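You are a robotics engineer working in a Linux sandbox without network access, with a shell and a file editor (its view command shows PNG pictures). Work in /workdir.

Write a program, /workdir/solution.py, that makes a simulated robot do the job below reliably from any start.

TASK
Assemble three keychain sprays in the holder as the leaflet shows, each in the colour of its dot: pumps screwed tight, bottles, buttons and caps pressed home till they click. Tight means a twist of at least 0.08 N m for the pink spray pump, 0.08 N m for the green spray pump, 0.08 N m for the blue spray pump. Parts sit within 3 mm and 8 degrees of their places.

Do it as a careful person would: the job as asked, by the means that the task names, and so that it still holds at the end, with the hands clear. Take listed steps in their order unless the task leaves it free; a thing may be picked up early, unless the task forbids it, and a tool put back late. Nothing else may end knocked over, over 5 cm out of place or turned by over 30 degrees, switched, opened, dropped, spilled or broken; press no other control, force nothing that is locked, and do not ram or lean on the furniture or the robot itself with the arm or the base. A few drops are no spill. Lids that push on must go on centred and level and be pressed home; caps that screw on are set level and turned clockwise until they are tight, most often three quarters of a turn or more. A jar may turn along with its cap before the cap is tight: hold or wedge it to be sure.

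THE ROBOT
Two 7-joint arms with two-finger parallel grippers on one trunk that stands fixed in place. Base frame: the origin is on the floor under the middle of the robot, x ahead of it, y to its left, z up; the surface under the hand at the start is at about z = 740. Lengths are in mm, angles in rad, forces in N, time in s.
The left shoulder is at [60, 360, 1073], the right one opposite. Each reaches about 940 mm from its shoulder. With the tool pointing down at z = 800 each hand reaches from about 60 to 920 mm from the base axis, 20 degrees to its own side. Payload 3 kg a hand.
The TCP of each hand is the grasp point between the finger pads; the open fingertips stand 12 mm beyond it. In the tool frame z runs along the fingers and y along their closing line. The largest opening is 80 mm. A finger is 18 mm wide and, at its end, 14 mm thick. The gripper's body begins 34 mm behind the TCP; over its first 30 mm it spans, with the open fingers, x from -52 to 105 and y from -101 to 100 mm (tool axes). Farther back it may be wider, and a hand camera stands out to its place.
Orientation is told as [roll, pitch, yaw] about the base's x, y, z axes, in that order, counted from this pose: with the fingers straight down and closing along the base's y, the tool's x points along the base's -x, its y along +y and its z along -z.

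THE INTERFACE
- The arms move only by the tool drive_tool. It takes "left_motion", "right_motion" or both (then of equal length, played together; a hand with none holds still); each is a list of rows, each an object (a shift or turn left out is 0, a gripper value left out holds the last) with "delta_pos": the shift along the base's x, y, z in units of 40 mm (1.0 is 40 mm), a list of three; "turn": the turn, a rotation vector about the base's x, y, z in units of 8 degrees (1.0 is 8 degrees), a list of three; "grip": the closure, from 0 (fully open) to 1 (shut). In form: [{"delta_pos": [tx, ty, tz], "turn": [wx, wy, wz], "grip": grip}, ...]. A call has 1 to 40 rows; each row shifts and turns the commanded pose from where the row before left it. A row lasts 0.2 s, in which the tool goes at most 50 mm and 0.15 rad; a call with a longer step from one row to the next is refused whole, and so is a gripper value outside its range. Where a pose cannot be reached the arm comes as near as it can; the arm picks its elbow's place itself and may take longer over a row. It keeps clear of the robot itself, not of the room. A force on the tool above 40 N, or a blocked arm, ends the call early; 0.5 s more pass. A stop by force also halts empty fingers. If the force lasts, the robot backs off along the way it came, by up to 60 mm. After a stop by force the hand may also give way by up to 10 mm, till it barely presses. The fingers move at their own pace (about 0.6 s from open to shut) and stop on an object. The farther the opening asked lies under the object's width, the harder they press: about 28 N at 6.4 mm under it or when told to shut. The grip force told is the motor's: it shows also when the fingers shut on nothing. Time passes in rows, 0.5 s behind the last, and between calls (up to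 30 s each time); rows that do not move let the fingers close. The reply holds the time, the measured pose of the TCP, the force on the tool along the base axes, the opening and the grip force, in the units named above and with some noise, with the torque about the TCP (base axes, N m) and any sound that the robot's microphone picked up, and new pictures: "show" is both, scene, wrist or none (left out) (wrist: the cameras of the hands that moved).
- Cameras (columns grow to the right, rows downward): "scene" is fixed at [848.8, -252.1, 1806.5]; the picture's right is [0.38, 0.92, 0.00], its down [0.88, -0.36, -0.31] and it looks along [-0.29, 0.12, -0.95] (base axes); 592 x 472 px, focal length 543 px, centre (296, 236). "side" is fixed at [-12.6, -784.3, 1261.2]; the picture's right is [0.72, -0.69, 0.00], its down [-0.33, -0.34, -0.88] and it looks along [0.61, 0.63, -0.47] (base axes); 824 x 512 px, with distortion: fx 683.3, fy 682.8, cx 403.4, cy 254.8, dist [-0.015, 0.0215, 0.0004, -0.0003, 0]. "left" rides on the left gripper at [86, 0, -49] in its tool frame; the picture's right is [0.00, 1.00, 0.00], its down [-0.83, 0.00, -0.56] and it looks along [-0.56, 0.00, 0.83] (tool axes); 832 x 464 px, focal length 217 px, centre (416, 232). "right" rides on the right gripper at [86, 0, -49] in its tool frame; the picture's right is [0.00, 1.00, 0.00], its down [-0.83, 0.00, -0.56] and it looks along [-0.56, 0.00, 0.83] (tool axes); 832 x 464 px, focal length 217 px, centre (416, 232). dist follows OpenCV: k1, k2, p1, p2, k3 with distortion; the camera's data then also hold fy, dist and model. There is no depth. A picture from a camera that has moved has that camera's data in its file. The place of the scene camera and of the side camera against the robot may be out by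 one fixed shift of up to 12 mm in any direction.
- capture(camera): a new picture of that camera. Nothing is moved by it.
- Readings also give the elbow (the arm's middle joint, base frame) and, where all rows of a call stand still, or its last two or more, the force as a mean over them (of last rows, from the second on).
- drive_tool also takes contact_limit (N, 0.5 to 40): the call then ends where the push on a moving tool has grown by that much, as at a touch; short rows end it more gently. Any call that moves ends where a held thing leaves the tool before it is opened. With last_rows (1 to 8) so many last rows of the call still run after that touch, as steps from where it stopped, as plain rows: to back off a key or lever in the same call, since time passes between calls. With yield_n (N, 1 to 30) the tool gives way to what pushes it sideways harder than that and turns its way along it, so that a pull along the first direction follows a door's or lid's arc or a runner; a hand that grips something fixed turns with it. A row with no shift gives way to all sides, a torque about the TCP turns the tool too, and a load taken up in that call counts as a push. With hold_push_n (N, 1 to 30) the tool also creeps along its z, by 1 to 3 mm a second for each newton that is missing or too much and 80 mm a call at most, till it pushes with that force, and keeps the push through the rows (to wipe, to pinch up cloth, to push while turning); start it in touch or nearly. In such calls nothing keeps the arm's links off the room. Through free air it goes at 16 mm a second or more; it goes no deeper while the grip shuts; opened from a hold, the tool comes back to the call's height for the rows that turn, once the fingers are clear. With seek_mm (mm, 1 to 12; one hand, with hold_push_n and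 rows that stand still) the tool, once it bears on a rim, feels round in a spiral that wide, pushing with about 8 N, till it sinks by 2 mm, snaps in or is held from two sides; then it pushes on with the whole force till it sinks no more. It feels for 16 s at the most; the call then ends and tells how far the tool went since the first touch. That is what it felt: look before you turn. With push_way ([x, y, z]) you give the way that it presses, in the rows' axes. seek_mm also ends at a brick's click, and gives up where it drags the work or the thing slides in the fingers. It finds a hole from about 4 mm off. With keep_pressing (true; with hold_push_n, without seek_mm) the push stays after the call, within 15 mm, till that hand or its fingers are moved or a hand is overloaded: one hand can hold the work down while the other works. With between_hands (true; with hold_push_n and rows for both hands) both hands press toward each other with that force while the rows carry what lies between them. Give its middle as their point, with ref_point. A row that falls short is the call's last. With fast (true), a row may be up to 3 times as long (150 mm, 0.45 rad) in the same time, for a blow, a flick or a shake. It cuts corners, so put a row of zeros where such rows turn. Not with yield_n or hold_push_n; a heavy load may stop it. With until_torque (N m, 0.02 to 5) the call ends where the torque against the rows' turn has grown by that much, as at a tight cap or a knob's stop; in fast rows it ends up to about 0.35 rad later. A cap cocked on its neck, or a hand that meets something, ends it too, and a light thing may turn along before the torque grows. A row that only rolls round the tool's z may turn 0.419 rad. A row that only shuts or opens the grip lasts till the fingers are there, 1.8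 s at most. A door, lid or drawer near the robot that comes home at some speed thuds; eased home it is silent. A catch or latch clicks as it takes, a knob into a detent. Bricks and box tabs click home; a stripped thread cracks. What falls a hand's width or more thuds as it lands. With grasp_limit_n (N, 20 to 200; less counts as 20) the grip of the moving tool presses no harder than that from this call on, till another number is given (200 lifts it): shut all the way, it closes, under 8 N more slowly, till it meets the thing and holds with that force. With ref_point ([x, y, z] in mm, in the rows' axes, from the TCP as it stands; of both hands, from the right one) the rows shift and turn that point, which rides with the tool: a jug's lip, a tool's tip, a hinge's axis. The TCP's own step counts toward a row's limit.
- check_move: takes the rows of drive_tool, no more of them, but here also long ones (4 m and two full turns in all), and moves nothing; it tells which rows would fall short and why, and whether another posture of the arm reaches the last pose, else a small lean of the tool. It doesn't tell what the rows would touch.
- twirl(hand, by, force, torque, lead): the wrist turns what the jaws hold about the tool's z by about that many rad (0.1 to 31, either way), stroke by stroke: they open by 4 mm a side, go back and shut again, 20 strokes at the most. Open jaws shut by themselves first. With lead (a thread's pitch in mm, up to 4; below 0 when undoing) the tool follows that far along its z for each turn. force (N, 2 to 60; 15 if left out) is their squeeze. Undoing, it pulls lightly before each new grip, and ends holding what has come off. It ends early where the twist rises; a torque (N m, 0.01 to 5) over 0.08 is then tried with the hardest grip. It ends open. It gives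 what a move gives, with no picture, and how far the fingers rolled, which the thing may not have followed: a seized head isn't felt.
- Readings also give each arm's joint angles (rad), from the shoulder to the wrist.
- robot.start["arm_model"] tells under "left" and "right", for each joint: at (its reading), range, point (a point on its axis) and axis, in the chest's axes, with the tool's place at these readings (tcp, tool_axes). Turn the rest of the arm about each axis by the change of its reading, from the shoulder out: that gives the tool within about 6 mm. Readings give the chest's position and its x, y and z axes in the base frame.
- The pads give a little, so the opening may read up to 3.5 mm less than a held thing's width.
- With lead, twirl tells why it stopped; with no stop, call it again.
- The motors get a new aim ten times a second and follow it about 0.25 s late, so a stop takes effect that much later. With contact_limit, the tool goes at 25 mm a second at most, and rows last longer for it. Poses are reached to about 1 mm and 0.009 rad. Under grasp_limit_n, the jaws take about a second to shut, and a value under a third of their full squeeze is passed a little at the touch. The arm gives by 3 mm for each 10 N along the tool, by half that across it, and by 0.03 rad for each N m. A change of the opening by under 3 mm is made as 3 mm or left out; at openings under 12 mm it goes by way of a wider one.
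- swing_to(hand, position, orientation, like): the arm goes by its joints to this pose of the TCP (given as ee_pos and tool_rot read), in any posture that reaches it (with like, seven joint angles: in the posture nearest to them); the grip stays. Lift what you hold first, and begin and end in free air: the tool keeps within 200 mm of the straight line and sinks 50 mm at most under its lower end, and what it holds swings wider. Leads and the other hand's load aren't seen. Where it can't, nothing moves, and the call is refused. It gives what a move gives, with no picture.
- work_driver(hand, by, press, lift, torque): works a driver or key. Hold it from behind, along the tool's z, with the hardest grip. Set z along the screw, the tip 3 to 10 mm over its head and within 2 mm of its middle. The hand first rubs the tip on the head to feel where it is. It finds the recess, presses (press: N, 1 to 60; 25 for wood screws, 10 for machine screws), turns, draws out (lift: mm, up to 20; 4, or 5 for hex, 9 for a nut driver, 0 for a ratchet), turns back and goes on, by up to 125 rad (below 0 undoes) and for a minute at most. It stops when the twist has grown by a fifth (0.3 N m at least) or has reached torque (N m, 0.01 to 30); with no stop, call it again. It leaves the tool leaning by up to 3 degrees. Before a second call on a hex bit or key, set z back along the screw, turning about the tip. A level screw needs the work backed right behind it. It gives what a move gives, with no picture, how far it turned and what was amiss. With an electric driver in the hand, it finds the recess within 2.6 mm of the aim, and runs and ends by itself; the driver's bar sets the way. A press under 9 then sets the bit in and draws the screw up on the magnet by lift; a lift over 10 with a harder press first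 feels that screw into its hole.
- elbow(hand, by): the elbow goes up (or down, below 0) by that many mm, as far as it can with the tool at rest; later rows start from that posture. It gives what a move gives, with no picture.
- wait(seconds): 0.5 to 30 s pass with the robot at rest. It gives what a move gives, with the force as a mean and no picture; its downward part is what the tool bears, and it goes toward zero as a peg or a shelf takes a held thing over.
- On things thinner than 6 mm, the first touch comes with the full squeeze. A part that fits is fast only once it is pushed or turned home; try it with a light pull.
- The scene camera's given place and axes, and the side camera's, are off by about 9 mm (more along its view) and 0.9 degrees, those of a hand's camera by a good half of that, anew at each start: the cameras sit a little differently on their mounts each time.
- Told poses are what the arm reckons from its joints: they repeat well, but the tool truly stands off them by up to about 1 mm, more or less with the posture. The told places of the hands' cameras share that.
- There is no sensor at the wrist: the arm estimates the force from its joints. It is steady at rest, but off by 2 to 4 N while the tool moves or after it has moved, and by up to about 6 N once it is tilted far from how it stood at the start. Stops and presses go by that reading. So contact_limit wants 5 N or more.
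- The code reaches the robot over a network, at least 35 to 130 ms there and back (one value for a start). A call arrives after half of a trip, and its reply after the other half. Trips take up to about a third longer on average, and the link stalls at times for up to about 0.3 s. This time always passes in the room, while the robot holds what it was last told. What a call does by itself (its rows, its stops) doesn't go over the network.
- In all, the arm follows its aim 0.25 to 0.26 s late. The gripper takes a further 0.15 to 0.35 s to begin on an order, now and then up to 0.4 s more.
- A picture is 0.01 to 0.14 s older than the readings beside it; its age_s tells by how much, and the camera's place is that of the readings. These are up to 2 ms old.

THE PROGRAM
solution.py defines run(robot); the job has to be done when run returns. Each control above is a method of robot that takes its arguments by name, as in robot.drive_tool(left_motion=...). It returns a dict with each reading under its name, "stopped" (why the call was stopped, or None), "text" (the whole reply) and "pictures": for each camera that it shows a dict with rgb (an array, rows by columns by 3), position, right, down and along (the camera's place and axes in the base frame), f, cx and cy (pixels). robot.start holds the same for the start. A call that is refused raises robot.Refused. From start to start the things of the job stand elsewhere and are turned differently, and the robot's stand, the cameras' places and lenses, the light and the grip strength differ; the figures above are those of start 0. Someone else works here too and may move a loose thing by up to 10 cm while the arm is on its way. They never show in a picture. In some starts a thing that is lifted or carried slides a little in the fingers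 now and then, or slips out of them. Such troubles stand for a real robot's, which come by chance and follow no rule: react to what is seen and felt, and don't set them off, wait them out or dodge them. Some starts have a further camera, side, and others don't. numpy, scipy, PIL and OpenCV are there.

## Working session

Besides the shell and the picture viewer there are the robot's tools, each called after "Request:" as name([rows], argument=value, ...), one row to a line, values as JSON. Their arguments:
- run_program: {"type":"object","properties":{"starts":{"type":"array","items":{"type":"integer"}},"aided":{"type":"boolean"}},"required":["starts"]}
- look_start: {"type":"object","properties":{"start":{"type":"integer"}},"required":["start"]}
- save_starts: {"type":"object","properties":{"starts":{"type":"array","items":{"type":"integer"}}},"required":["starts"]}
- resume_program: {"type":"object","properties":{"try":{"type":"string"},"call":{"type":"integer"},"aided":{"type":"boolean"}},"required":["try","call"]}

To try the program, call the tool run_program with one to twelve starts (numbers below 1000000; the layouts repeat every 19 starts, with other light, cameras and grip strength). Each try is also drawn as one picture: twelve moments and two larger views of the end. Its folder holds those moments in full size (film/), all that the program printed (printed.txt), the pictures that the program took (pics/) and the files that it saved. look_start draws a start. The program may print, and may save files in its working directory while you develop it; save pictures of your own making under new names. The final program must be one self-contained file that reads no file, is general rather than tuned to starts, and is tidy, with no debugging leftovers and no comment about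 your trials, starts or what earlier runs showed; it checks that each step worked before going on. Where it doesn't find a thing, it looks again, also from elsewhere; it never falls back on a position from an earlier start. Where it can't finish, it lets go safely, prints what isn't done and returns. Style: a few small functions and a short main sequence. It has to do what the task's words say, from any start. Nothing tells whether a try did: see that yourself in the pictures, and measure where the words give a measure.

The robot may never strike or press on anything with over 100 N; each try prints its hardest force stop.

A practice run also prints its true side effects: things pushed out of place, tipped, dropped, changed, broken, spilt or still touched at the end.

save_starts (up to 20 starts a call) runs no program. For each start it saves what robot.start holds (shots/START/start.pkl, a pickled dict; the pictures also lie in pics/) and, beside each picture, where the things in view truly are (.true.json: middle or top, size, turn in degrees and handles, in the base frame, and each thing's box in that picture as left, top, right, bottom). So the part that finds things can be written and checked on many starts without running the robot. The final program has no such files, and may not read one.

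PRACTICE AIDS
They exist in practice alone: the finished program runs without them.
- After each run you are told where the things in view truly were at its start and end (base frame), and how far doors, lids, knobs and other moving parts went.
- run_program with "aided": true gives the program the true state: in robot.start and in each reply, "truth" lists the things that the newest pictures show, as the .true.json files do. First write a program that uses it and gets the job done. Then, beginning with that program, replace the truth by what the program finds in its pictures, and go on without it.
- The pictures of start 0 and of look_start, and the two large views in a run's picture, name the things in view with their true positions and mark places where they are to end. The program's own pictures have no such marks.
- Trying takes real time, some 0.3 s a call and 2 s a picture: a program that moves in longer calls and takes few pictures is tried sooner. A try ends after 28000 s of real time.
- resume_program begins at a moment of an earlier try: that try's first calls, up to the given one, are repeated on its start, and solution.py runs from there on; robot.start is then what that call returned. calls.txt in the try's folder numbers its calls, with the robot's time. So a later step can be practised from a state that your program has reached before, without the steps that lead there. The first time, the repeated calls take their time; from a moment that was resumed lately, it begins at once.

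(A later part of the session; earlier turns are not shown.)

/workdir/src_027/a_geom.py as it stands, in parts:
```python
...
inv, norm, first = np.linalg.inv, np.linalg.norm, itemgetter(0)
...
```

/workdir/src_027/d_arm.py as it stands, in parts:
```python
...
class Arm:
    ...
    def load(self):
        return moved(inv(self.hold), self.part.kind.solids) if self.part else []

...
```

Request:
run_program(starts=[171,172,173,174,175,176,177,178,179,180,181,182], aided=false)

```text
start 171: the program ran to its end; ended at 1510 s after 871 calls; force stops 1, the hardest at 40 N; side effects: none; picture: runs/027_start171/film.png
truly, at the start (base frame, mm): pink bottle bumper middle [554.0, 93.0, 759.0], turned -150.0 degrees; pink key ring collar middle [543.0, 301.0, 762.0], turned -180.0 degrees; green bottle bumper middle [605.0, 328.0, 759.0], turned -78.0 degrees; green key ring collar middle [543.0, 161.0, 762.0], turned -180.0 degrees; blue bottle bumper middle [608.0, 238.0, 759.0], turned -13.0 degrees; blue key ring collar middle [543.0, 231.0, 762.0], turned -180.0 degrees; pink mini bottle middle [465.0, 3.0, 764.0], turned -180.0 degrees; pink spray pump middle [557.0, -564.0, 751.0], turned -139.0 degrees; pink spray button middle [559.0, -159.0, 754.0], turned -73.0 degrees; pink dust cap middle [636.0, -436.0, 760.0], turned 125.0 degrees; green mini bottle middle [735.0, 175.0, 765.0], turned -11.0 degrees; green spray pump middle [758.0, -6.0, 760.0], turned -66.0 degrees; green spray button middle [716.0, -452.0, 746.0], turned 178.0 degrees; green dust cap middle [484.0, -381.0, 760.0], turned 144.0 degrees; blue mini bottle middle [682.0, 221.0, 765.0], turned 57.0 degrees; blue spray pump middle [778.0, -345.0, 760.0],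 turned -47.0 degrees
truly, at the end (base frame, mm): pink bottle bumper middle [641.0, 37.0, 769.0], turned -89.0 degrees; pink key ring collar middle [630.0, 37.0, 830.0], turned -179.0 degrees; green bottle bumper middle [641.0, -43.0, 769.0], turned -90.0 degrees; green key ring collar middle [628.0, -43.0, 829.0], turned 179.0 degrees; blue bottle bumper middle [641.0, -123.0, 769.0], turned 0.0 degrees; blue key ring collar middle [629.0, -124.0, 830.0], turned -179.0 degrees; pink mini bottle middle [641.0, 37.0, 802.0], turned 91.0 degrees; pink spray pump middle [641.0, 37.0, 814.0], turned -146.0 degrees; pink spray button middle [641.0, 37.0, 861.0], turned -92.0 degrees; pink dust cap middle [641.0, 37.0, 860.0], turned 124.0 degrees; green mini bottle middle [641.0, -43.0, 802.0], turned 180.0 degrees; green spray pump middle [641.0, -43.0, 814.0], turned -86.0 degrees; green spray button middle [641.0, -43.0, 861.0], turned -90.0 degrees; green dust cap middle [641.0, -43.0, 860.0], turned 134.0 degrees; blue mini bottle middle [641.0, -123.0, 802.0], turned 180.0 degrees; blue spray pump middle [641.0, -123.0, 814.0], turned -91.0 degrees
Trouble: the green cap does not show in the hand

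start 172: the program ran to its end; ended at 1537 s after 852 calls; force stops 0; side effects: none; picture: runs/027_start172/film.png
truly, at the start (base frame, mm): pink bottle bumper middle [699.0, 248.0, 759.0], turned 5.0 degrees; pink key ring collar middle [493.0, 301.0, 762.0], turned 180.0 degrees; green bottle bumper middle [611.0, 170.0, 759.0], turned 74.0 degrees; green key ring collar middle [493.0, 161.0, 762.0], turned -180.0 degrees; blue bottle bumper middle [497.0, -107.0, 759.0], turned -64.0 degrees; blue key ring collar middle [493.0, 231.0, 762.0], turned -180.0 degrees; pink mini bottle middle [595.0, 342.0, 765.0], turned 82.0 degrees; pink spray pump middle [433.0, -252.0, 760.0], turned 147.0 degrees; pink spray button middle [652.0, -146.0, 754.0], turned -46.0 degrees; pink dust cap middle [606.0, -257.0, 760.0], turned 151.0 degrees; green mini bottle middle [454.0, 385.0, 757.0], turned 86.0 degrees; green spray pump middle [684.0, -3.0, 760.0], turned 19.0 degrees; green spray button middle [447.0, -430.0, 754.0], turned -158.0 degrees; green dust cap middle [514.0, 15.0, 760.0], turned 93.0 degrees; blue mini bottle middle [529.0, 352.0, 765.0], turned 102.0 degrees; blue spray pump middle [528.0, -264.0, 760.0], turned 26.0 degrees
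truly, at the end (base frame, mm): pink bottle bumper middle [586.0, 43.0, 769.0], turned 1.0 degrees; pink key ring collar middle [573.0, 42.0, 830.0], turned -177.0 degrees; green bottle bumper middle [588.0, -38.0, 769.0], turned 2.0 degrees; green key ring collar middle [576.0, -38.0, 830.0], turned 180.0 degrees; blue bottle bumper middle [591.0, -118.0, 769.0], turned -88.0 degrees; blue key ring collar middle [578.0, -119.0, 830.0], turned -178.0 degrees; pink mini bottle middle [586.0, 43.0, 802.0], turned 91.0 degrees; pink spray pump middle [586.0, 43.0, 814.0], turned -90.0 degrees; pink spray button middle [586.0, 43.0, 861.0], turned -89.0 degrees; pink dust cap middle [586.0, 43.0, 860.0], turned 153.0 degrees; green mini bottle middle [588.0, -38.0, 802.0], turned -88.0 degrees; green spray pump middle [588.0, -38.0, 814.0], turned -84.0 degrees; green spray button middle [588.0, -38.0, 861.0], turned -88.0 degrees; green dust cap middle [588.0, -38.0, 860.0], turned -173.0 degrees; blue mini bottle middle [591.0, -118.0, 802.0], turned -178.0 degrees; blue spray pump middle [590.0, -118.0, 814.0], turned -89.0 degrees
Trouble: the fingers missed the blue button

start 173: the program ran to its end; ended at 1456 s after 854 calls; force stops 1, the hardest at 40 N; side effects: none; picture: runs/027_start173/film.png
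truly, at the start (base frame, mm): pink bottle bumper middle [667.0, 210.0, 759.0], turned -160.0 degrees; pink key ring collar middle [543.0, 301.0, 762.0], turned 180.0 degrees; green bottle bumper middle [628.0, 370.0, 756.0], turned 85.0 degrees; green key ring collar middle [543.0, 161.0, 762.0], turned -180.0 degrees; blue bottle bumper middle [468.0, 42.0, 757.0], turned -170.0 degrees; blue key ring collar middle [543.0, 231.0, 762.0], turned 180.0 degrees; pink mini bottle middle [725.0, -63.0, 765.0], turned -176.0 degrees; pink spray pump middle [664.0, -508.0, 751.0], turned 125.0 degrees; pink spray button middle [775.0, -402.0, 746.0], turned -128.0 degrees; pink dust cap middle [656.0, -280.0, 760.0], turned -43.0 degrees; green mini bottle middle [618.0, 300.0, 765.0], turned -173.0 degrees; green spray pump middle [739.0, -451.0, 752.0], turned 164.0 degrees; green spray button middle [668.0, -218.0, 754.0], turned 13.0 degrees; green dust cap middle [531.0, -455.0, 752.0], turned -161.0 degrees; blue mini bottle middle [745.0, 172.0, 765.0], turned 167.0 degrees; blue spray pump middle [498.0, -175.0, 760.0], turned -56.0 degrees
truly, at the end (base frame, mm): pink bottle bumper middle [642.0, 36.0, 769.0], turned -90.0 degrees; pink key ring collar middle [629.0, 36.0, 830.0], turned -179.0 degrees; green bottle bumper middle [641.0, -44.0, 769.0], turned 91.0 degrees; green key ring collar middle [630.0, -44.0, 830.0], turned -179.0 degrees; blue bottle bumper middle [641.0, -124.0, 769.0], turned -179.0 degrees; blue key ring collar middle [629.0, -124.0, 830.0], turned -180.0 degrees; pink mini bottle middle [642.0, 36.0, 802.0], turned -89.0 degrees; pink spray pump middle [642.0, 36.0, 814.0], turned 107.0 degrees; pink spray button middle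 [642.0, 36.0, 861.0], turned -89.0 degrees; pink dust cap middle [642.0, 36.0, 860.0], turned -44.0 degrees; green mini bottle middle [641.0, -44.0, 802.0], turned -179.0 degrees; green spray pump middle [641.0, -44.0, 814.0], turned -90.0 degrees; green spray button middle [641.0, -44.0, 861.0], turned -90.0 degrees; green dust cap middle [641.0, -44.0, 860.0], turned -161.0 degrees; blue mini bottle middle [641.0, -124.0, 802.0], turned -179.0 degrees; blue spray pump middle [641.0, -124.0, 814.0], turned -85.0 degrees
Trouble: the right hand met something

start 174: the program ran to its end; ended at 1381 s after 790 calls; force stops 0; side effects: none; picture: runs/027_start174/film.png
truly, at the start (base frame, mm): pink bottle bumper middle [489.0, 89.0, 759.0], turned 56.0 degrees; pink key ring collar middle [493.0, 401.0, 762.0], turned -180.0 degrees; green bottle bumper middle [616.0, 413.0, 759.0], turned -76.0 degrees; green key ring collar middle [493.0, 261.0, 762.0], turned -180.0 degrees; blue bottle bumper middle [713.0, 391.0, 759.0], turned -139.0 degrees; blue key ring collar middle [493.0, 331.0, 762.0], turned -180.0 degrees; pink mini bottle middle [706.0, 208.0, 765.0], turned -90.0 degrees; pink spray pump middle [468.0, -99.0, 760.0], turned 40.0 degrees; pink spray button middle [522.0, -246.0, 754.0], turned 99.0 degrees; pink dust cap middle [526.0, -122.0, 760.0], turned 78.0 degrees; green mini bottle middle [438.0, 264.0, 765.0], turned -73.0 degrees; green spray pump middle [701.0, 58.0, 760.0], turned 110.0 degrees; green spray button middle [570.0, -102.0, 754.0], turned -165.0 degrees; green dust cap middle [432.0, 74.0, 760.0], turned -27.0 degrees; blue mini bottle middle [646.0, 257.0, 765.0], turned 102.0 degrees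; blue spray pump middle [605.0, -354.0, 752.0], turned 115.0 degrees
truly, at the end (base frame, mm): pink bottle bumper middle [591.0, 137.0, 769.0], turned 90.0 degrees; pink key ring collar middle [579.0, 138.0, 830.0], turned 179.0 degrees; green bottle bumper middle [591.0, 56.0, 769.0], turned -89.0 degrees; green key ring collar middle [578.0, 57.0, 829.0], turned -179.0 degrees; blue bottle bumper middle [591.0, -23.0, 769.0], turned -90.0 degrees; blue key ring collar middle [580.0, -24.0, 830.0], turned -179.0 degrees; pink mini bottle middle [591.0, 137.0, 802.0], turned 0.0 degrees; pink spray pump middle [591.0, 137.0, 814.0], turned -86.0 degrees; pink spray button middle [591.0, 137.0, 861.0], turned -90.0 degrees; pink dust cap middle [591.0, 137.0, 860.0], turned 77.0 degrees; green mini bottle middle [591.0, 56.0, 802.0], turned -179.0 degrees; green spray pump middle [591.0, 56.0, 814.0], turned -85.0 degrees; green spray button middle [591.0, 56.0, 861.0], turned -89.0 degrees; green dust cap middle [591.0, 56.0, 860.0], turned -27.0 degrees; blue mini bottle middle [591.0, -23.0, 802.0], turned -179.0 degrees; blue spray pump middle [591.0, -23.0, 814.0], turned -90.0 degrees
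Trouble: the pink bottle slipped out of the hand

start 175: the program ran to its end; ended at 1533 s after 872 calls; force stops 0; side effects: none; picture: runs/027_start175/film.png
truly, at the start (base frame, mm): pink bottle bumper middle [464.0, 511.0, 758.0], turned -178.0 degrees; pink key ring collar middle [443.0, 451.0, 762.0], turned -180.0 degrees; green bottle bumper middle [630.0, 373.0, 759.0], turned -89.0 degrees; green key ring collar middle [443.0, 311.0, 762.0], turned -180.0 degrees; blue bottle bumper middle [640.0, 293.0, 759.0], turned -100.0 degrees; blue key ring collar middle [443.0, 381.0, 762.0], turned -180.0 degrees; pink mini bottle middle [358.0, 404.0, 761.0], turned -180.0 degrees; pink spray pump middle [634.0, -296.0, 760.0], turned 74.0 degrees; pink spray button middle [376.0, 31.0, 754.0], turned -47.0 degrees; pink dust cap middle [468.0, -321.0, 751.0], turned -10.0 degrees; green mini bottle middle [403.0, 498.0, 765.0], turned -39.0 degrees; green spray pump middle [428.0, -127.0, 760.0], turned 154.0 degrees; green spray button middle [639.0, -31.0, 754.0], turned 52.0 degrees; green dust cap middle [528.0, -129.0, 760.0], turned -40.0 degrees; blue mini bottle middle [617.0, 220.0, 765.0], turned -116.0 degrees; blue spray pump middle [465.0, -2.0, 764.0], turned 161.0 degrees
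truly, at the end (base frame, mm): pink bottle bumper middle [541.0, 187.0, 769.0], turned 179.0 degrees; pink key ring collar middle [529.0, 188.0, 830.0], turned 178.0 degrees; green bottle bumper middle [540.0, 108.0, 769.0], turned -90.0 degrees; green key ring collar middle [527.0, 108.0, 829.0], turned 179.0 degrees; blue bottle bumper middle [539.0, 27.0, 769.0], turned -180.0 degrees; blue key ring collar middle [527.0, 27.0, 830.0], turned -180.0 degrees; pink mini bottle middle [541.0, 187.0, 802.0], turned 89.0 degrees; pink spray pump middle [541.0, 187.0, 814.0], turned -81.0 degrees; pink spray button middle [541.0, 187.0, 861.0], turned -90.0 degrees; pink dust cap middle [541.0, 187.0, 860.0], turned -136.0 degrees; green mini bottle middle [540.0, 107.0, 802.0], turned 180.0 degrees; green spray pump middle [540.0, 107.0, 814.0], turned -86.0 degrees; green spray button middle [540.0, 107.0, 861.0], turned -90.0 degrees; green dust cap middle [540.0, 107.0, 860.0], turned -41.0 degrees; blue mini bottle middle [539.0, 27.0, 802.0], turned -180.0 degrees; blue spray pump middle [539.0, 27.0, 814.0], turned 87.0 degrees

start 176: the program ran to its end; ended at 1355 s after 788 calls; force stops 0; side effects: none; picture: runs/027_start176/film.png
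truly, at the start (base frame, mm): pink bottle bumper middle [628.0, 72.0, 759.0], turned 20.0 degrees; pink key ring collar middle [443.0, 351.0, 762.0], turned -180.0 degrees; green bottle bumper middle [423.0, 79.0, 759.0], turned 52.0 degrees; green key ring collar middle [443.0, 211.0, 762.0], turned -180.0 degrees; blue bottle bumper middle [614.0, -42.0, 759.0], turned -107.0 degrees; blue key ring collar middle [443.0, 281.0, 762.0], turned -180.0 degrees; pink mini bottle middle [409.0, 144.0, 765.0], turned -65.0 degrees; pink spray pump middle [497.0, -277.0, 758.0], turned 0.0 degrees; pink spray button middle [447.0, -71.0, 754.0], turned -26.0 degrees; pink dust cap middle [449.0, -137.0, 760.0], turned 41.0 degrees; green mini bottle middle [639.0, 159.0, 765.0], turned 11.0 degrees; green spray pump middle [567.0, -173.0, 760.0], turned -88.0 degrees; green spray button middle [448.0, -281.0, 754.0], turned -137.0 degrees; green dust cap middle [498.0, -175.0, 760.0], turned -179.0 degrees; blue mini bottle middle [504.0, 194.0, 765.0], turned -164.0 degrees; blue spray pump middle [399.0, -77.0, 760.0], turned -144.0 degrees
truly, at the end (base frame, mm): pink bottle bumper middle [539.0, 86.0, 769.0], turned 90.0 degrees; pink key ring collar middle [527.0, 85.0, 830.0], turned -177.0 degrees; green bottle bumper middle [539.0, 6.0, 769.0], turned 2.0 degrees; green key ring collar middle [527.0, 5.0, 830.0], turned -177.0 degrees; blue bottle bumper middle [539.0, -74.0, 769.0], turned -180.0 degrees; blue key ring collar middle [527.0, -74.0, 830.0], turned -179.0 degrees; pink mini bottle middle [539.0, 86.0, 802.0], turned 90.0 degrees; pink spray pump middle [539.0, 86.0, 814.0], turned -136.0 degrees; pink spray button middle [539.0, 86.0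, 861.0], turned -91.0 degrees; pink dust cap middle [539.0, 86.0, 860.0], turned 41.0 degrees; green mini bottle middle [539.0, 6.0, 802.0], turned -178.0 degrees; green spray pump middle [539.0, 6.0, 814.0], turned -89.0 degrees; green spray button middle [539.0, 6.0, 861.0], turned -89.0 degrees; green dust cap middle [539.0, 6.0, 860.0], turned -180.0 degrees; blue mini bottle middle [539.0, -74.0, 802.0], turned -180.0 degrees; blue spray pump middle [539.0, -74.0, 814.0], turned -86.0 degrees
Trouble: the right arm has no free way

start 177: the program ran to its end; ended at 1299 s after 752 calls; force stops 0; side effects: none; picture: runs/027_start177/film.png
truly, at the start (base frame, mm): pink bottle bumper middle [556.0, -6.0, 759.0], turned 37.0 degrees; pink key ring collar middle [543.0, 301.0, 762.0], turned 180.0 degrees; green bottle bumper middle [640.0, 197.0, 759.0], turned -64.0 degrees; green key ring collar middle [543.0, 161.0, 762.0], turned -180.0 degrees; blue bottle bumper middle [710.0, 49.0, 759.0], turned 171.0 degrees; blue key ring collar middle [543.0, 231.0, 762.0], turned -180.0 degrees; pink mini bottle middle [664.0, 309.0, 765.0], turned -29.0 degrees; pink spray pump middle [473.0, -258.0, 751.0], turned -154.0 degrees; pink spray button middle [754.0, -147.0, 754.0], turned 137.0 degrees; pink dust cap middle [482.0, 53.0, 760.0], turned 77.0 degrees; green mini bottle middle [745.0, -24.0, 765.0], turned -176.0 degrees; green spray pump middle [664.0, -217.0, 760.0], turned -167.0 degrees; green spray button middle [496.0, -122.0, 754.0], turned -62.0 degrees; green dust cap middle [559.0, -206.0, 760.0], turned 72.0 degrees; blue mini bottle middle [736.0, 329.0, 765.0], turned 64.0 degrees; blue spray pump middle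 [508.0, -408.0, 760.0], turned 32.0 degrees
truly, at the end (base frame, mm): pink bottle bumper middle [641.0, 36.0, 769.0], turned 1.0 degrees; pink key ring collar middle [630.0, 35.0, 830.0], turned -177.0 degrees; green bottle bumper middle [642.0, -44.0, 769.0], turned 0.0 degrees; green key ring collar middle [629.0, -45.0, 829.0], turned -180.0 degrees; blue bottle bumper middle [642.0, -124.0, 769.0], turned 180.0 degrees; blue key ring collar middle [630.0, -123.0, 830.0], turned 179.0 degrees; pink mini bottle middle [641.0, 36.0, 802.0], turned 91.0 degrees; pink spray pump middle [641.0, 36.0, 814.0], turned -144.0 degrees; pink spray button middle [641.0, 36.0, 861.0], turned -91.0 degrees; pink dust cap middle [641.0, 36.0, 860.0], turned 78.0 degrees; green mini bottle middle [642.0, -44.0, 802.0], turned 180.0 degrees; green spray pump middle [642.0, -44.0, 814.0], turned -92.0 degrees; green spray button middle [642.0, -44.0, 861.0], turned -89.0 degrees; green dust cap middle [642.0, -44.0, 860.0], turned 70.0 degrees; blue mini bottle middle [642.0, -124.0, 802.0], turned 180.0 degrees; blue spray pump middle [642.0, -124.0, 814.0], turned -89.0 degrees

start 178: the program ran to its end; ended at 1395 s after 809 calls; force stops 0; side effects: none; picture: runs/027_start178/film.png
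truly, at the start (base frame, mm): pink bottle bumper middle [505.0, 35.0, 759.0], turned -149.0 degrees; pink key ring collar middle [493.0, 301.0, 762.0], turned -180.0 degrees; green bottle bumper middle [674.0, 6.0, 759.0], turned 86.0 degrees; green key ring collar middle [493.0, 161.0, 762.0], turned -180.0 degrees; blue bottle bumper middle [439.0, 48.0, 759.0], turned -93.0 degrees; blue key ring collar middle [493.0, 231.0, 762.0], turned -180.0 degrees; pink mini bottle middle [513.0, 99.0, 765.0], turned 19.0 degrees; pink spray pump middle [636.0, -228.0, 760.0], turned 128.0 degrees; pink spray button middle [452.0, -2.0, 754.0], turned 48.0 degrees; pink dust cap middle [697.0, -191.0, 760.0], turned -12.0 degrees; green mini bottle middle [686.0, 96.0, 765.0], turned -13.0 degrees; green spray pump middle [500.0, -22.0, 760.0], turned 129.0 degrees; green spray button middle [476.0, -195.0, 754.0], turned -119.0 degrees; green dust cap middle [515.0, -381.0, 760.0], turned -80.0 degrees; blue mini bottle middle [561.0, 199.0, 765.0], turned -93.0 degrees; blue spray pump middle [677.0, -143.0, 760.0], turned 54.0 degrees
truly, at the end (base frame, mm): pink bottle bumper middle [591.0, 37.0, 769.0], turned -180.0 degrees; pink key ring collar middle [580.0, 36.0, 830.0], turned -179.0 degrees; green bottle bumper middle [591.0, -44.0, 769.0], turned 90.0 degrees; green key ring collar middle [578.0, -44.0, 829.0], turned -180.0 degrees; blue bottle bumper middle [591.0, -124.0, 769.0], turned -89.0 degrees; blue key ring collar middle [579.0, -124.0, 830.0], turned 177.0 degrees; pink mini bottle middle [591.0, 37.0, 802.0], turned 90.0 degrees; pink spray pump middle [591.0, 37.0, 814.0], turned -89.0 degrees; pink spray button middle [591.0, 37.0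, 861.0], turned -90.0 degrees; pink dust cap middle [591.0, 37.0, 860.0], turned -11.0 degrees; green mini bottle middle [591.0, -44.0, 802.0], turned -180.0 degrees; green spray pump middle [591.0, -44.0, 814.0], turned -85.0 degrees; green spray button middle [591.0, -44.0, 861.0], turned -87.0 degrees; green dust cap middle [591.0, -44.0, 860.0], turned -81.0 degrees; blue mini bottle middle [591.0, -124.0, 802.0], turned -179.0 degrees; blue spray pump middle [591.0, -124.0, 814.0], turned -91.0 degrees
Trouble: the pink button is not where it was

start 179: the program ran to its end; ended at 1584 s after 946 calls; force stops 0; side effects: none; picture: runs/027_start179/film.png
truly, at the start (base frame, mm): pink bottle bumper middle [727.0, 143.0, 759.0], turned 105.0 degrees; pink key ring collar middle [543.0, 301.0, 762.0], turned -180.0 degrees; green bottle bumper middle [689.0, 270.0, 759.0], turned -15.0 degrees; green key ring collar middle [543.0, 161.0, 762.0], turned -180.0 degrees; blue bottle bumper middle [739.0, -120.0, 759.0], turned 155.0 degrees; blue key ring collar middle [543.0, 231.0, 762.0], turned -180.0 degrees; pink mini bottle middle [478.0, 104.0, 765.0], turned 177.0 degrees; pink spray pump middle [630.0, -436.0, 760.0], turned -85.0 degrees; pink spray button middle [540.0, -195.0, 754.0], turned -9.0 degrees; pink dust cap middle [744.0, -172.0, 760.0], turned 5.0 degrees; green mini bottle middle [482.0, 323.0, 765.0], turned -164.0 degrees; green spray pump middle [549.0, -49.0, 760.0], turned 101.0 degrees; green spray button middle [554.0, -268.0, 754.0], turned 94.0 degrees; green dust cap middle [562.0, -401.0, 760.0], turned 30.0 degrees; blue mini bottle middle [804.0, 304.0, 757.0], turned -17.0 degrees; blue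 spray pump middle [459.0, -273.0, 751.0], turned -171.0 degrees
truly, at the end (base frame, mm): pink bottle bumper middle [641.0, 36.0, 769.0], turned -179.0 degrees; pink key ring collar middle [628.0, 37.0, 829.0], turned 179.0 degrees; green bottle bumper middle [641.0, -44.0, 769.0], turned -1.0 degrees; green key ring collar middle [628.0, -43.0, 829.0], turned 179.0 degrees; blue bottle bumper middle [641.0, -124.0, 769.0], turned 89.0 degrees; blue key ring collar middle [628.0, -123.0, 829.0], turned 177.0 degrees; pink mini bottle middle [641.0, 36.0, 802.0], turned 90.0 degrees; pink spray pump middle [641.0, 36.0, 814.0], turned -89.0 degrees; pink spray button middle [641.0, 36.0, 861.0], turned -88.0 degrees; pink dust cap middle [641.0, 36.0, 860.0], turned 5.0 degrees; green mini bottle middle [641.0, -44.0, 802.0], turned 178.0 degrees; green spray pump middle [641.0, -44.0, 814.0], turned 105.0 degrees; green spray button middle [641.0, -44.0, 861.0], turned -90.0 degrees; green dust cap middle [641.0, -44.0, 860.0], turned 26.0 degrees; blue mini bottle middle [641.0, -124.0, 802.0], turned -92.0 degrees; blue spray pump middle [641.0, -124.0, 814.0], turned -144.0 degrees
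Trouble: the blue bumper slipped out of the hand
Trouble: the pink button does not go on

start 180: the program ran to its end; ended at 1349 s after 762 calls; force stops 0; side effects: none; picture: runs/027_start180/film.png
truly, at the start (base frame, mm): pink bottle bumper middle [476.0, 415.0, 757.0], turned -174.0 degrees; pink key ring collar middle [493.0, 351.0, 762.0], turned -180.0 degrees; green bottle bumper middle [676.0, 267.0, 759.0], turned -84.0 degrees; green key ring collar middle [493.0, 211.0, 762.0], turned -180.0 degrees; blue bottle bumper middle [657.0, 184.0, 759.0], turned -37.0 degrees; blue key ring collar middle [493.0, 281.0, 762.0], turned -180.0 degrees; pink mini bottle middle [452.0, -31.0, 765.0], turned -137.0 degrees; pink spray pump middle [707.0, -102.0, 760.0], turned 75.0 degrees; pink spray button middle [651.0, -60.0, 754.0], turned 175.0 degrees; pink dust cap middle [443.0, -341.0, 760.0], turned -54.0 degrees; green mini bottle middle [666.0, 35.0, 765.0], turned 32.0 degrees; green spray pump middle [706.0, -34.0, 763.0], turned -172.0 degrees; green spray button middle [541.0, -366.0, 754.0], turned 175.0 degrees; green dust cap middle [662.0, -123.0, 760.0], turned -98.0 degrees; blue mini bottle middle [458.0, 99.0, 765.0], turned 51.0 degrees; blue spray pump middle [362.0, -149.0, 752.0], turned 23.0 degrees
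truly, at the end (base frame, mm): pink bottle bumper middle [591.0, 87.0, 769.0], turned 180.0 degrees; pink key ring collar middle [579.0, 87.0, 830.0], turned -179.0 degrees; green bottle bumper middle [591.0, 6.0, 769.0], turned -89.0 degrees; green key ring collar middle [578.0, 6.0, 830.0], turned 179.0 degrees; blue bottle bumper middle [591.0, -74.0, 769.0], turned 1.0 degrees; blue key ring collar middle [579.0, -74.0, 830.0], turned -179.0 degrees; pink mini bottle middle [591.0, 87.0, 802.0], turned -90.0 degrees; pink spray pump middle [591.0, 87.0, 814.0], turned -74.0 degrees; pink spray button middle [591.0, 87.0, 861.0], turned -87.0 degrees; pink dust cap middle [591.0, 87.0, 860.0], turned -55.0 degrees; green mini bottle middle [591.0, 6.0, 802.0], turned -179.0 degrees; green spray pump middle [591.0, 6.0, 814.0], turned -85.0 degrees; green spray button middle [591.0, 6.0, 861.0], turned -90.0 degrees; green dust cap middle [591.0, 6.0, 860.0], turned -97.0 degrees; blue mini bottle middle [591.0, -74.0, 802.0], turned -179.0 degrees; blue spray pump middle [591.0, -74.0, 814.0], turned 91.0 degrees

start 181: the program ran to its end; ended at 1616 s after 939 calls; force stops 0; side effects: none; picture: runs/027_start181/film.png
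truly, at the start (base frame, mm): pink bottle bumper middle [568.0, 30.0, 759.0], turned 30.0 degrees; pink key ring collar middle [593.0, 351.0, 762.0], turned -180.0 degrees; green bottle bumper middle [713.0, 387.0, 759.0], turned 52.0 degrees; green key ring collar middle [593.0, 211.0, 762.0], turned -180.0 degrees; blue bottle bumper middle [706.0, 272.0, 759.0], turned 56.0 degrees; blue key ring collar middle [593.0, 281.0, 762.0], turned -180.0 degrees; pink mini bottle middle [782.0, 404.0, 765.0], turned 94.0 degrees; pink spray pump middle [517.0, -232.0, 751.0], turned 161.0 degrees; pink spray button middle [622.0, -107.0, 754.0], turned -89.0 degrees; pink dust cap middle [740.0, -168.0, 760.0], turned -108.0 degrees; green mini bottle middle [800.0, 3.0, 765.0], turned -93.0 degrees; green spray pump middle [598.0, -51.0, 760.0], turned 61.0 degrees; green spray button middle [605.0, -378.0, 754.0], turned 134.0 degrees; green dust cap middle [688.0, -356.0, 760.0], turned -159.0 degrees; blue mini bottle middle [548.0, 162.0, 765.0], turned 171.0 degrees; blue spray pump middle [772.0, -102.0, 760.0], turned -66.0 degrees
truly, at the end (base frame, mm): pink bottle bumper middle [691.0, 87.0, 769.0], turned 90.0 degrees; pink key ring collar middle [680.0, 87.0, 830.0], turned 179.0 degrees; green bottle bumper middle [691.0, 7.0, 769.0], turned 0.0 degrees; green key ring collar middle [680.0, 7.0, 830.0], turned -179.0 degrees; blue bottle bumper middle [691.0, -73.0, 769.0], turned 89.0 degrees; blue key ring collar middle [678.0, -74.0, 829.0], turned -179.0 degrees; pink mini bottle middle [691.0, 87.0, 802.0], turned 90.0 degrees; pink spray pump middle [691.0, 87.0, 814.0], turned -31.0 degrees; pink spray button middle [691.0, 87.0, 861.0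], turned -87.0 degrees; pink dust cap middle [691.0, 87.0, 860.0], turned -107.0 degrees; green mini bottle middle [691.0, 7.0, 802.0], turned -180.0 degrees; green spray pump middle [691.0, 7.0, 814.0], turned -93.0 degrees; green spray button middle [691.0, 7.0, 861.0], turned -93.0 degrees; green dust cap middle [691.0, 7.0, 860.0], turned -159.0 degrees; blue mini bottle middle [691.0, -73.0, 802.0], turned 179.0 degrees; blue spray pump middle [691.0, -73.0, 814.0], turned -63.0 degrees
Trouble: the blue collar slipped out of the hand
Trouble: the blue button slipped out of the hand

start 182: the program ran to its end; ended at 1375 s after 782 calls; force stops 0; side effects: none; picture: runs/027_start182/film.png
truly, at the start (base frame, mm): pink bottle bumper middle [771.0, 453.0, 759.0], turned -17.0 degrees; pink key ring collar middle [593.0, 401.0, 762.0], turned -180.0 degrees; green bottle bumper middle [567.0, 137.0, 759.0], turned -7.0 degrees; green key ring collar middle [593.0, 261.0, 762.0], turned -180.0 degrees; blue bottle bumper middle [811.0, 352.0, 759.0], turned -63.0 degrees; blue key ring collar middle [593.0, 331.0, 762.0], turned -180.0 degrees; pink mini bottle middle [526.0, 242.0, 765.0], turned 179.0 degrees; pink spray pump middle [485.0, -307.0, 751.0], turned -161.0 degrees; pink spray button middle [626.0, 33.0, 754.0], turned -36.0 degrees; pink dust cap middle [595.0, 67.0, 760.0], turned 8.0 degrees; green mini bottle middle [745.0, 271.0, 765.0], turned -157.0 degrees; green spray pump middle [714.0, -402.0, 751.0], turned -138.0 degrees; green spray button middle [813.0, -117.0, 754.0], turned -57.0 degrees; green dust cap middle [557.0, -133.0, 760.0], turned -117.0 degrees; blue mini bottle middle [773.0, 91.0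, 765.0], turned 144.0 degrees; blue spray pump middle [636.0, -163.0, 760.0], turned 152.0 degrees
truly, at the end (base frame, mm): pink bottle bumper middle [691.0, 136.0, 769.0], turned 0.0 degrees; pink key ring collar middle [680.0, 136.0, 830.0], turned -180.0 degrees; green bottle bumper middle [691.0, 57.0, 769.0], turned -1.0 degrees; green key ring collar middle [680.0, 57.0, 830.0], turned 180.0 degrees; blue bottle bumper middle [691.0, -23.0, 769.0], turned -90.0 degrees; blue key ring collar middle [678.0, -24.0, 829.0], turned 179.0 degrees; pink mini bottle middle [691.0, 136.0, 802.0], turned 90.0 degrees; pink spray pump middle [691.0, 136.0, 814.0], turned 32.0 degrees; pink spray button middle [691.0, 136.0, 861.0], turned -93.0 degrees; pink dust cap middle [691.0, 136.0, 860.0], turned 6.0 degrees; green mini bottle middle [691.0, 57.0, 802.0], turned 179.0 degrees; green spray pump middle [691.0, 57.0, 814.0], turned 149.0 degrees; green spray button middle [691.0, 57.0, 861.0], turned -89.0 degrees; green dust cap middle [691.0, 57.0, 860.0], turned -117.0 degrees; blue mini bottle middle [691.0, -23.0, 802.0], turned -180.0 degrees; blue spray pump middle [691.0, -23.0, 814.0], turned -87.0 degrees
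```

```bash
cd /workdir && ls runs/027_start171 runs/027_start171/film; ls runs/027_start171/pics | tail -8; ls runs/027_start171/pics | wc -l; tail -5 runs/027_start171/calls.txt | cut -c1-400; grep -n twirl runs/027_start171/calls.txt | cut -c1-500; cat runs/027_start171/printed.txt
```

```text
runs/027_start171:
calls.txt
film
film.png
pics
printed.txt
solution.py

runs/027_start171/film:
00_0s.png
01_37s.png
02_96s.png
03_141s.png
04_220s.png
05_306s.png
06_469s.png
07_646s.png
08_841s.png
09_1028s.png
10_1304s.png
11_1510s.png
915_right.json
915_right.png
918_right.json
918_right.png
925_right.json
925_right.png
931_right.json
931_right.png
342
867 1504.7 s drive_tool
868 1505.9 s drive_tool
869 1507.1 s drive_tool
870 1507.2 s capture
871 1509.5 s swing_to
494:494 841.3 s twirl
547:547 975.6 s twirl
603:603 1113.6 s twirl
Trouble: the green cap does not show in the hand
```

View /workdir/runs/027_start171/film.png

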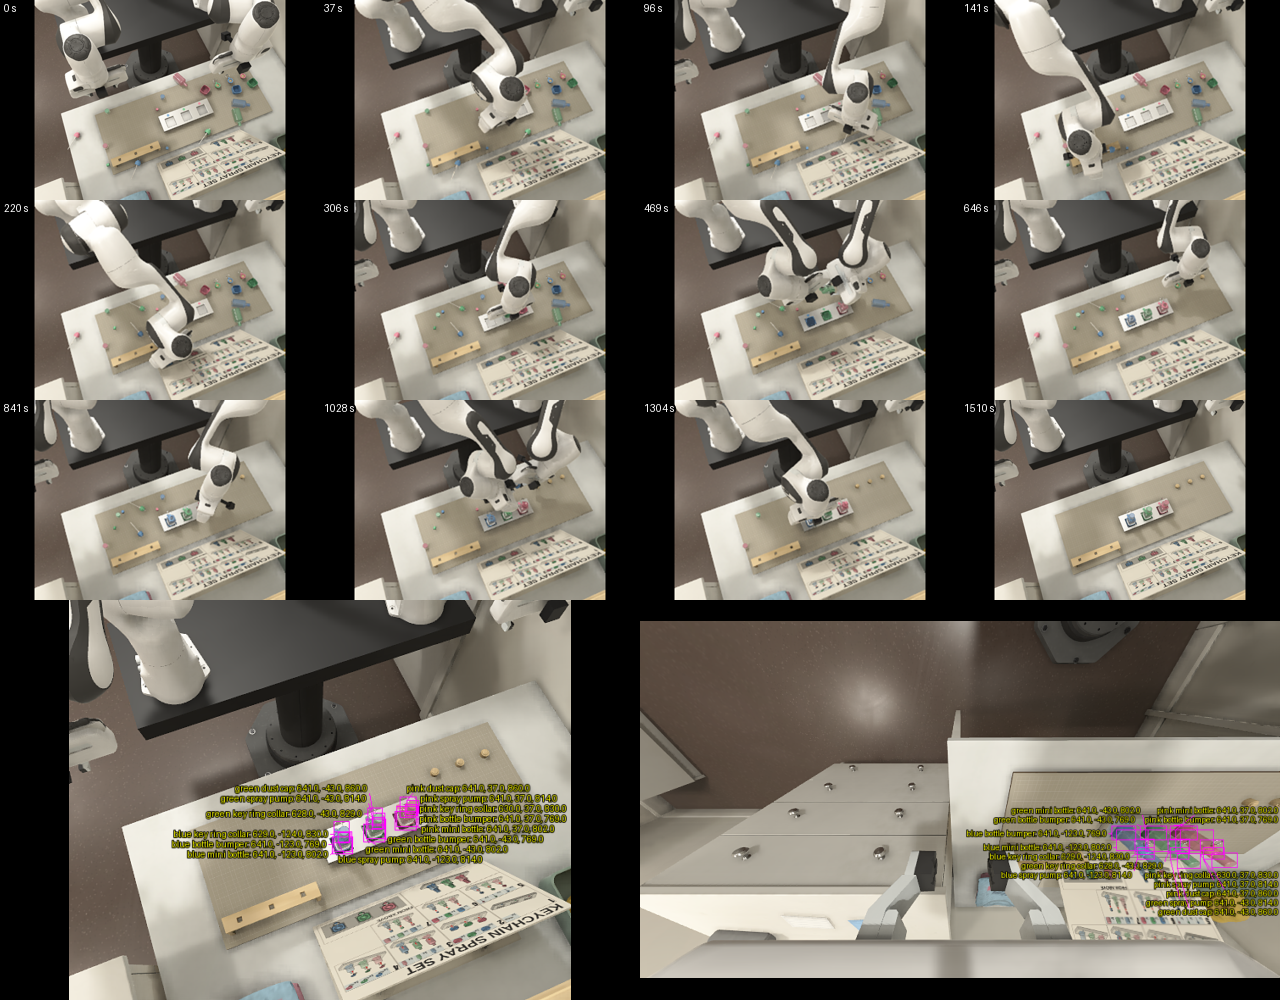

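```bash
cd /workdir && cat runs/027_start171/pics/931_right.json; ls runs/027_start171/pics | sort | tail -30 | tr '\n' ' '; cat > t67.py <<'EOF'
import sys,glob,json,os,re
import numpy as np, cv2
# blue stack crops from the last hand pictures of plain runs; argv: RUN start:x,y ...
run=sys.argv[1]
ims=[]
for a in sys.argv[2:]:
    s,xy=a.split(':'); x,y=map(float,xy.split(','))
    d=f'runs/{run}_start{s}/pics'
    fs=sorted(glob.glob(d+'/*_left.json')+glob.glob(d+'/*_right.json'),key=lambda f:int(os.path.basename(f).split('_')[0]))
    best=None
    for f in fs[::-1][:14]:
        j=json.load(open(f))
        p=np.array(j['position']); X=np.array([x,y,840.])-p
        q=np.array([X@j['right'],X@j['down'],X@j['along']])
        if q[2]>20 and np.linalg.norm(X)<175 and abs(q[0]/q[2])<0.2:
            best=(f,j,q);break
    f,j,q=best
    u,v=q[:2]/q[2]*j['f']+(j['cx'],j['cy'])
    im=cv2.imread(f[:-5]+'.png'); r=48
    c=cv2.getRectSubPix(im,(2*r,2*r),(float(u),float(v)))
    c=cv2.resize(c,None,fx=3.3,fy=3.3,interpolation=cv2.INTER_CUBIC)
    cv2.putText(c,s+' '+os.path.basename(f)[:-5]+'/'+os.path.basename(fs[-1])[:4],(3,14),0,.5,(0,255,255),1)
    ims.append(c)
while len(ims)%4: ims.append(np.zeros_like(ims[0]))
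cv2.imwrite('/tmp/v.png',np.vstack([np.hstack(ims[i:i+4]) for i in range(0,len(ims),4)]))
EOF
python t67.py 027 171:641,-123 172:590,-118 173:641,-124 174:591,-23 175:539,27 176:539,-74 177:642,-124 178:591,-124 179:641,-124 180:591,-74 181:691,-73 182:691,-23
```

```text
{"position": [671.3, -202.8, 968.9], "right": [-0.9374, -0.3481, 0.0083], "down": [-0.2845, 0.7792, 0.5586], "along": [-0.2009, 0.5213, -0.8294], "f": 216.9, "cx": 416.0, "cy": 232.0, "age_s": 0.035}875_right.json 875_right.png 877_right.json 877_right.png 881_right.json 881_right.png 883_right.json 883_right.png 885_right.json 885_right.png 887_right.json 887_right.png 891_right.json 891_right.png 894_right.json 894_right.png 902_right.json 902_right.png 908_right.json 908_right.png 912_right.json 912_right.png 915_right.json 915_right.png 918_right.json 918_right.png 925_right.json 925_right.png 931_right.json 931_right.png 
```

View /tmp/v.png

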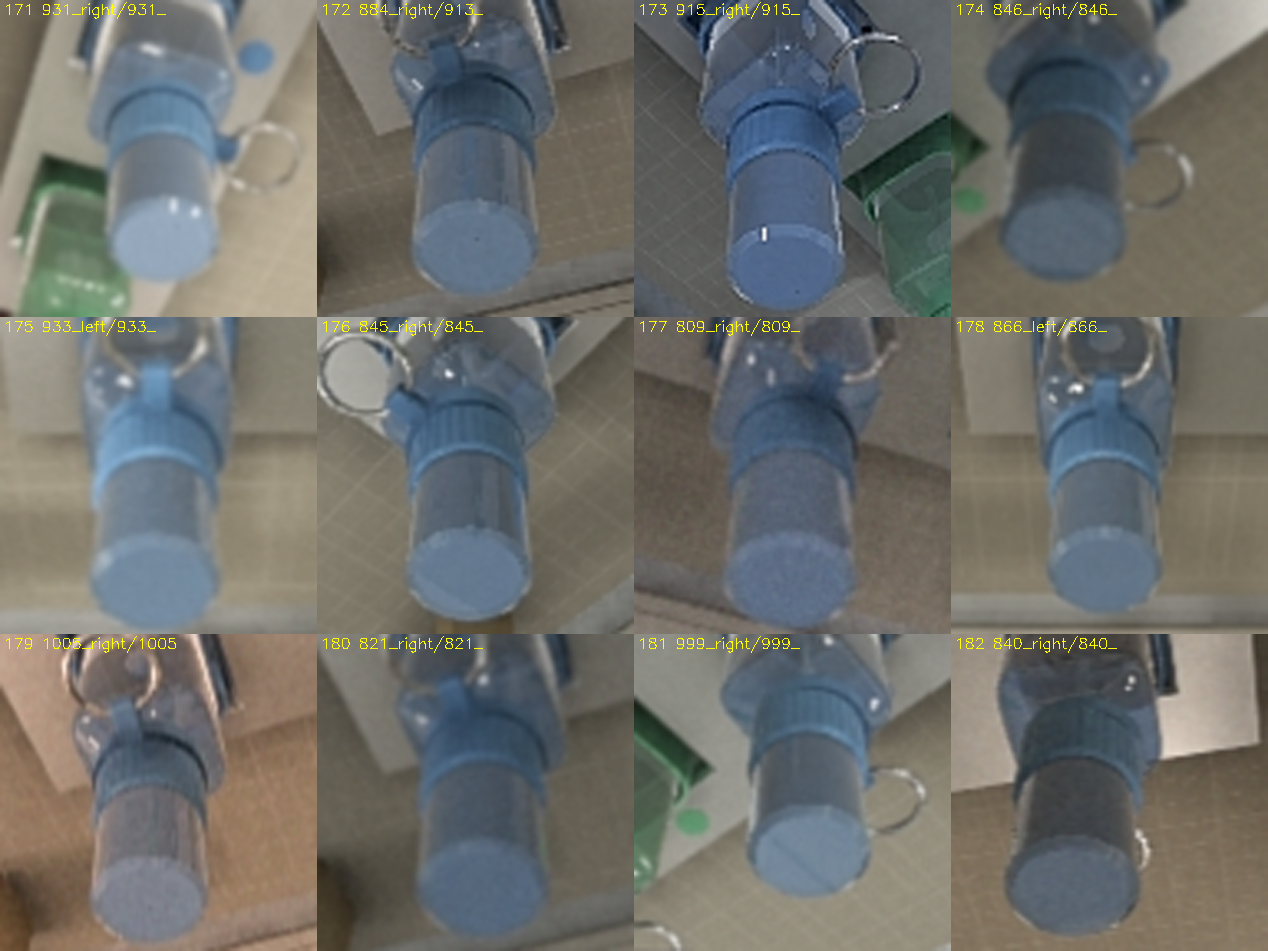

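```bash
cd /workdir; cat > t68.py <<'EOF'
import sys,glob,json,os,re
import numpy as np, cv2
# last picture from the 'turn_to_dot' pose over the blue button; argv: RUN start:x,y ...
run=sys.argv[1]
ims=[]
for a in sys.argv[2:]:
    s,xy=a.split(':'); x,y=map(float,xy.split(','))
    d=f'runs/{run}_start{s}/pics'
    fs=sorted(glob.glob(d+'/*_left.json')+glob.glob(d+'/*_right.json'),key=lambda f:int(os.path.basename(f).split('_')[0]))
    best=None
    for f in fs[::-1]:
        j=json.load(open(f))
        p=np.array(j['position']); X=np.array([x,y,861.])-p
        q=np.array([X@j['right'],X@j['down'],X@j['along']])
        if abs(X[0]-86)<7 and abs(X[1])<10 and abs(X[2]+77)<6:
            best=(f,j,q);break
    f,j,q=best
    u,v=q[:2]/q[2]*j['f']+(j['cx'],j['cy'])
    im=cv2.imread(f[:-5]+'.png'); r=48
    c=cv2.getRectSubPix(im,(2*r,2*r),(float(u),float(v)-15))
    c=cv2.resize(c,None,fx=3.3,fy=3.3,interpolation=cv2.INTER_CUBIC)
    cv2.putText(c,s+' '+os.path.basename(f)[:-5]+'/'+os.path.basename(fs[-1])[:4],(3,14),0,.5,(0,255,255),1)
    ims.append(c)
while len(ims)%4: ims.append(np.zeros_like(ims[0]))
cv2.imwrite('/tmp/v.png',np.vstack([np.hstack(ims[i:i+4]) for i in range(0,len(ims),4)]))
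EOF
python t68.py 027 171:641,-123 172:590,-118 173:641,-124 174:591,-23 175:539,27 176:539,-74 177:642,-124 178:591,-124 179:641,-124 180:591,-74 181:691,-73 182:691,-23; for d in runs/027_*; do echo $d $(grep -c twirl $d/calls.txt); done
```

```text
runs/027_start171 3
runs/027_start172 3
runs/027_start173 3
runs/027_start174 3
runs/027_start175 3
runs/027_start176 3
runs/027_start177 3
runs/027_start178 3
runs/027_start179 3
runs/027_start180 3
runs/027_start181 3
runs/027_start182 3
```

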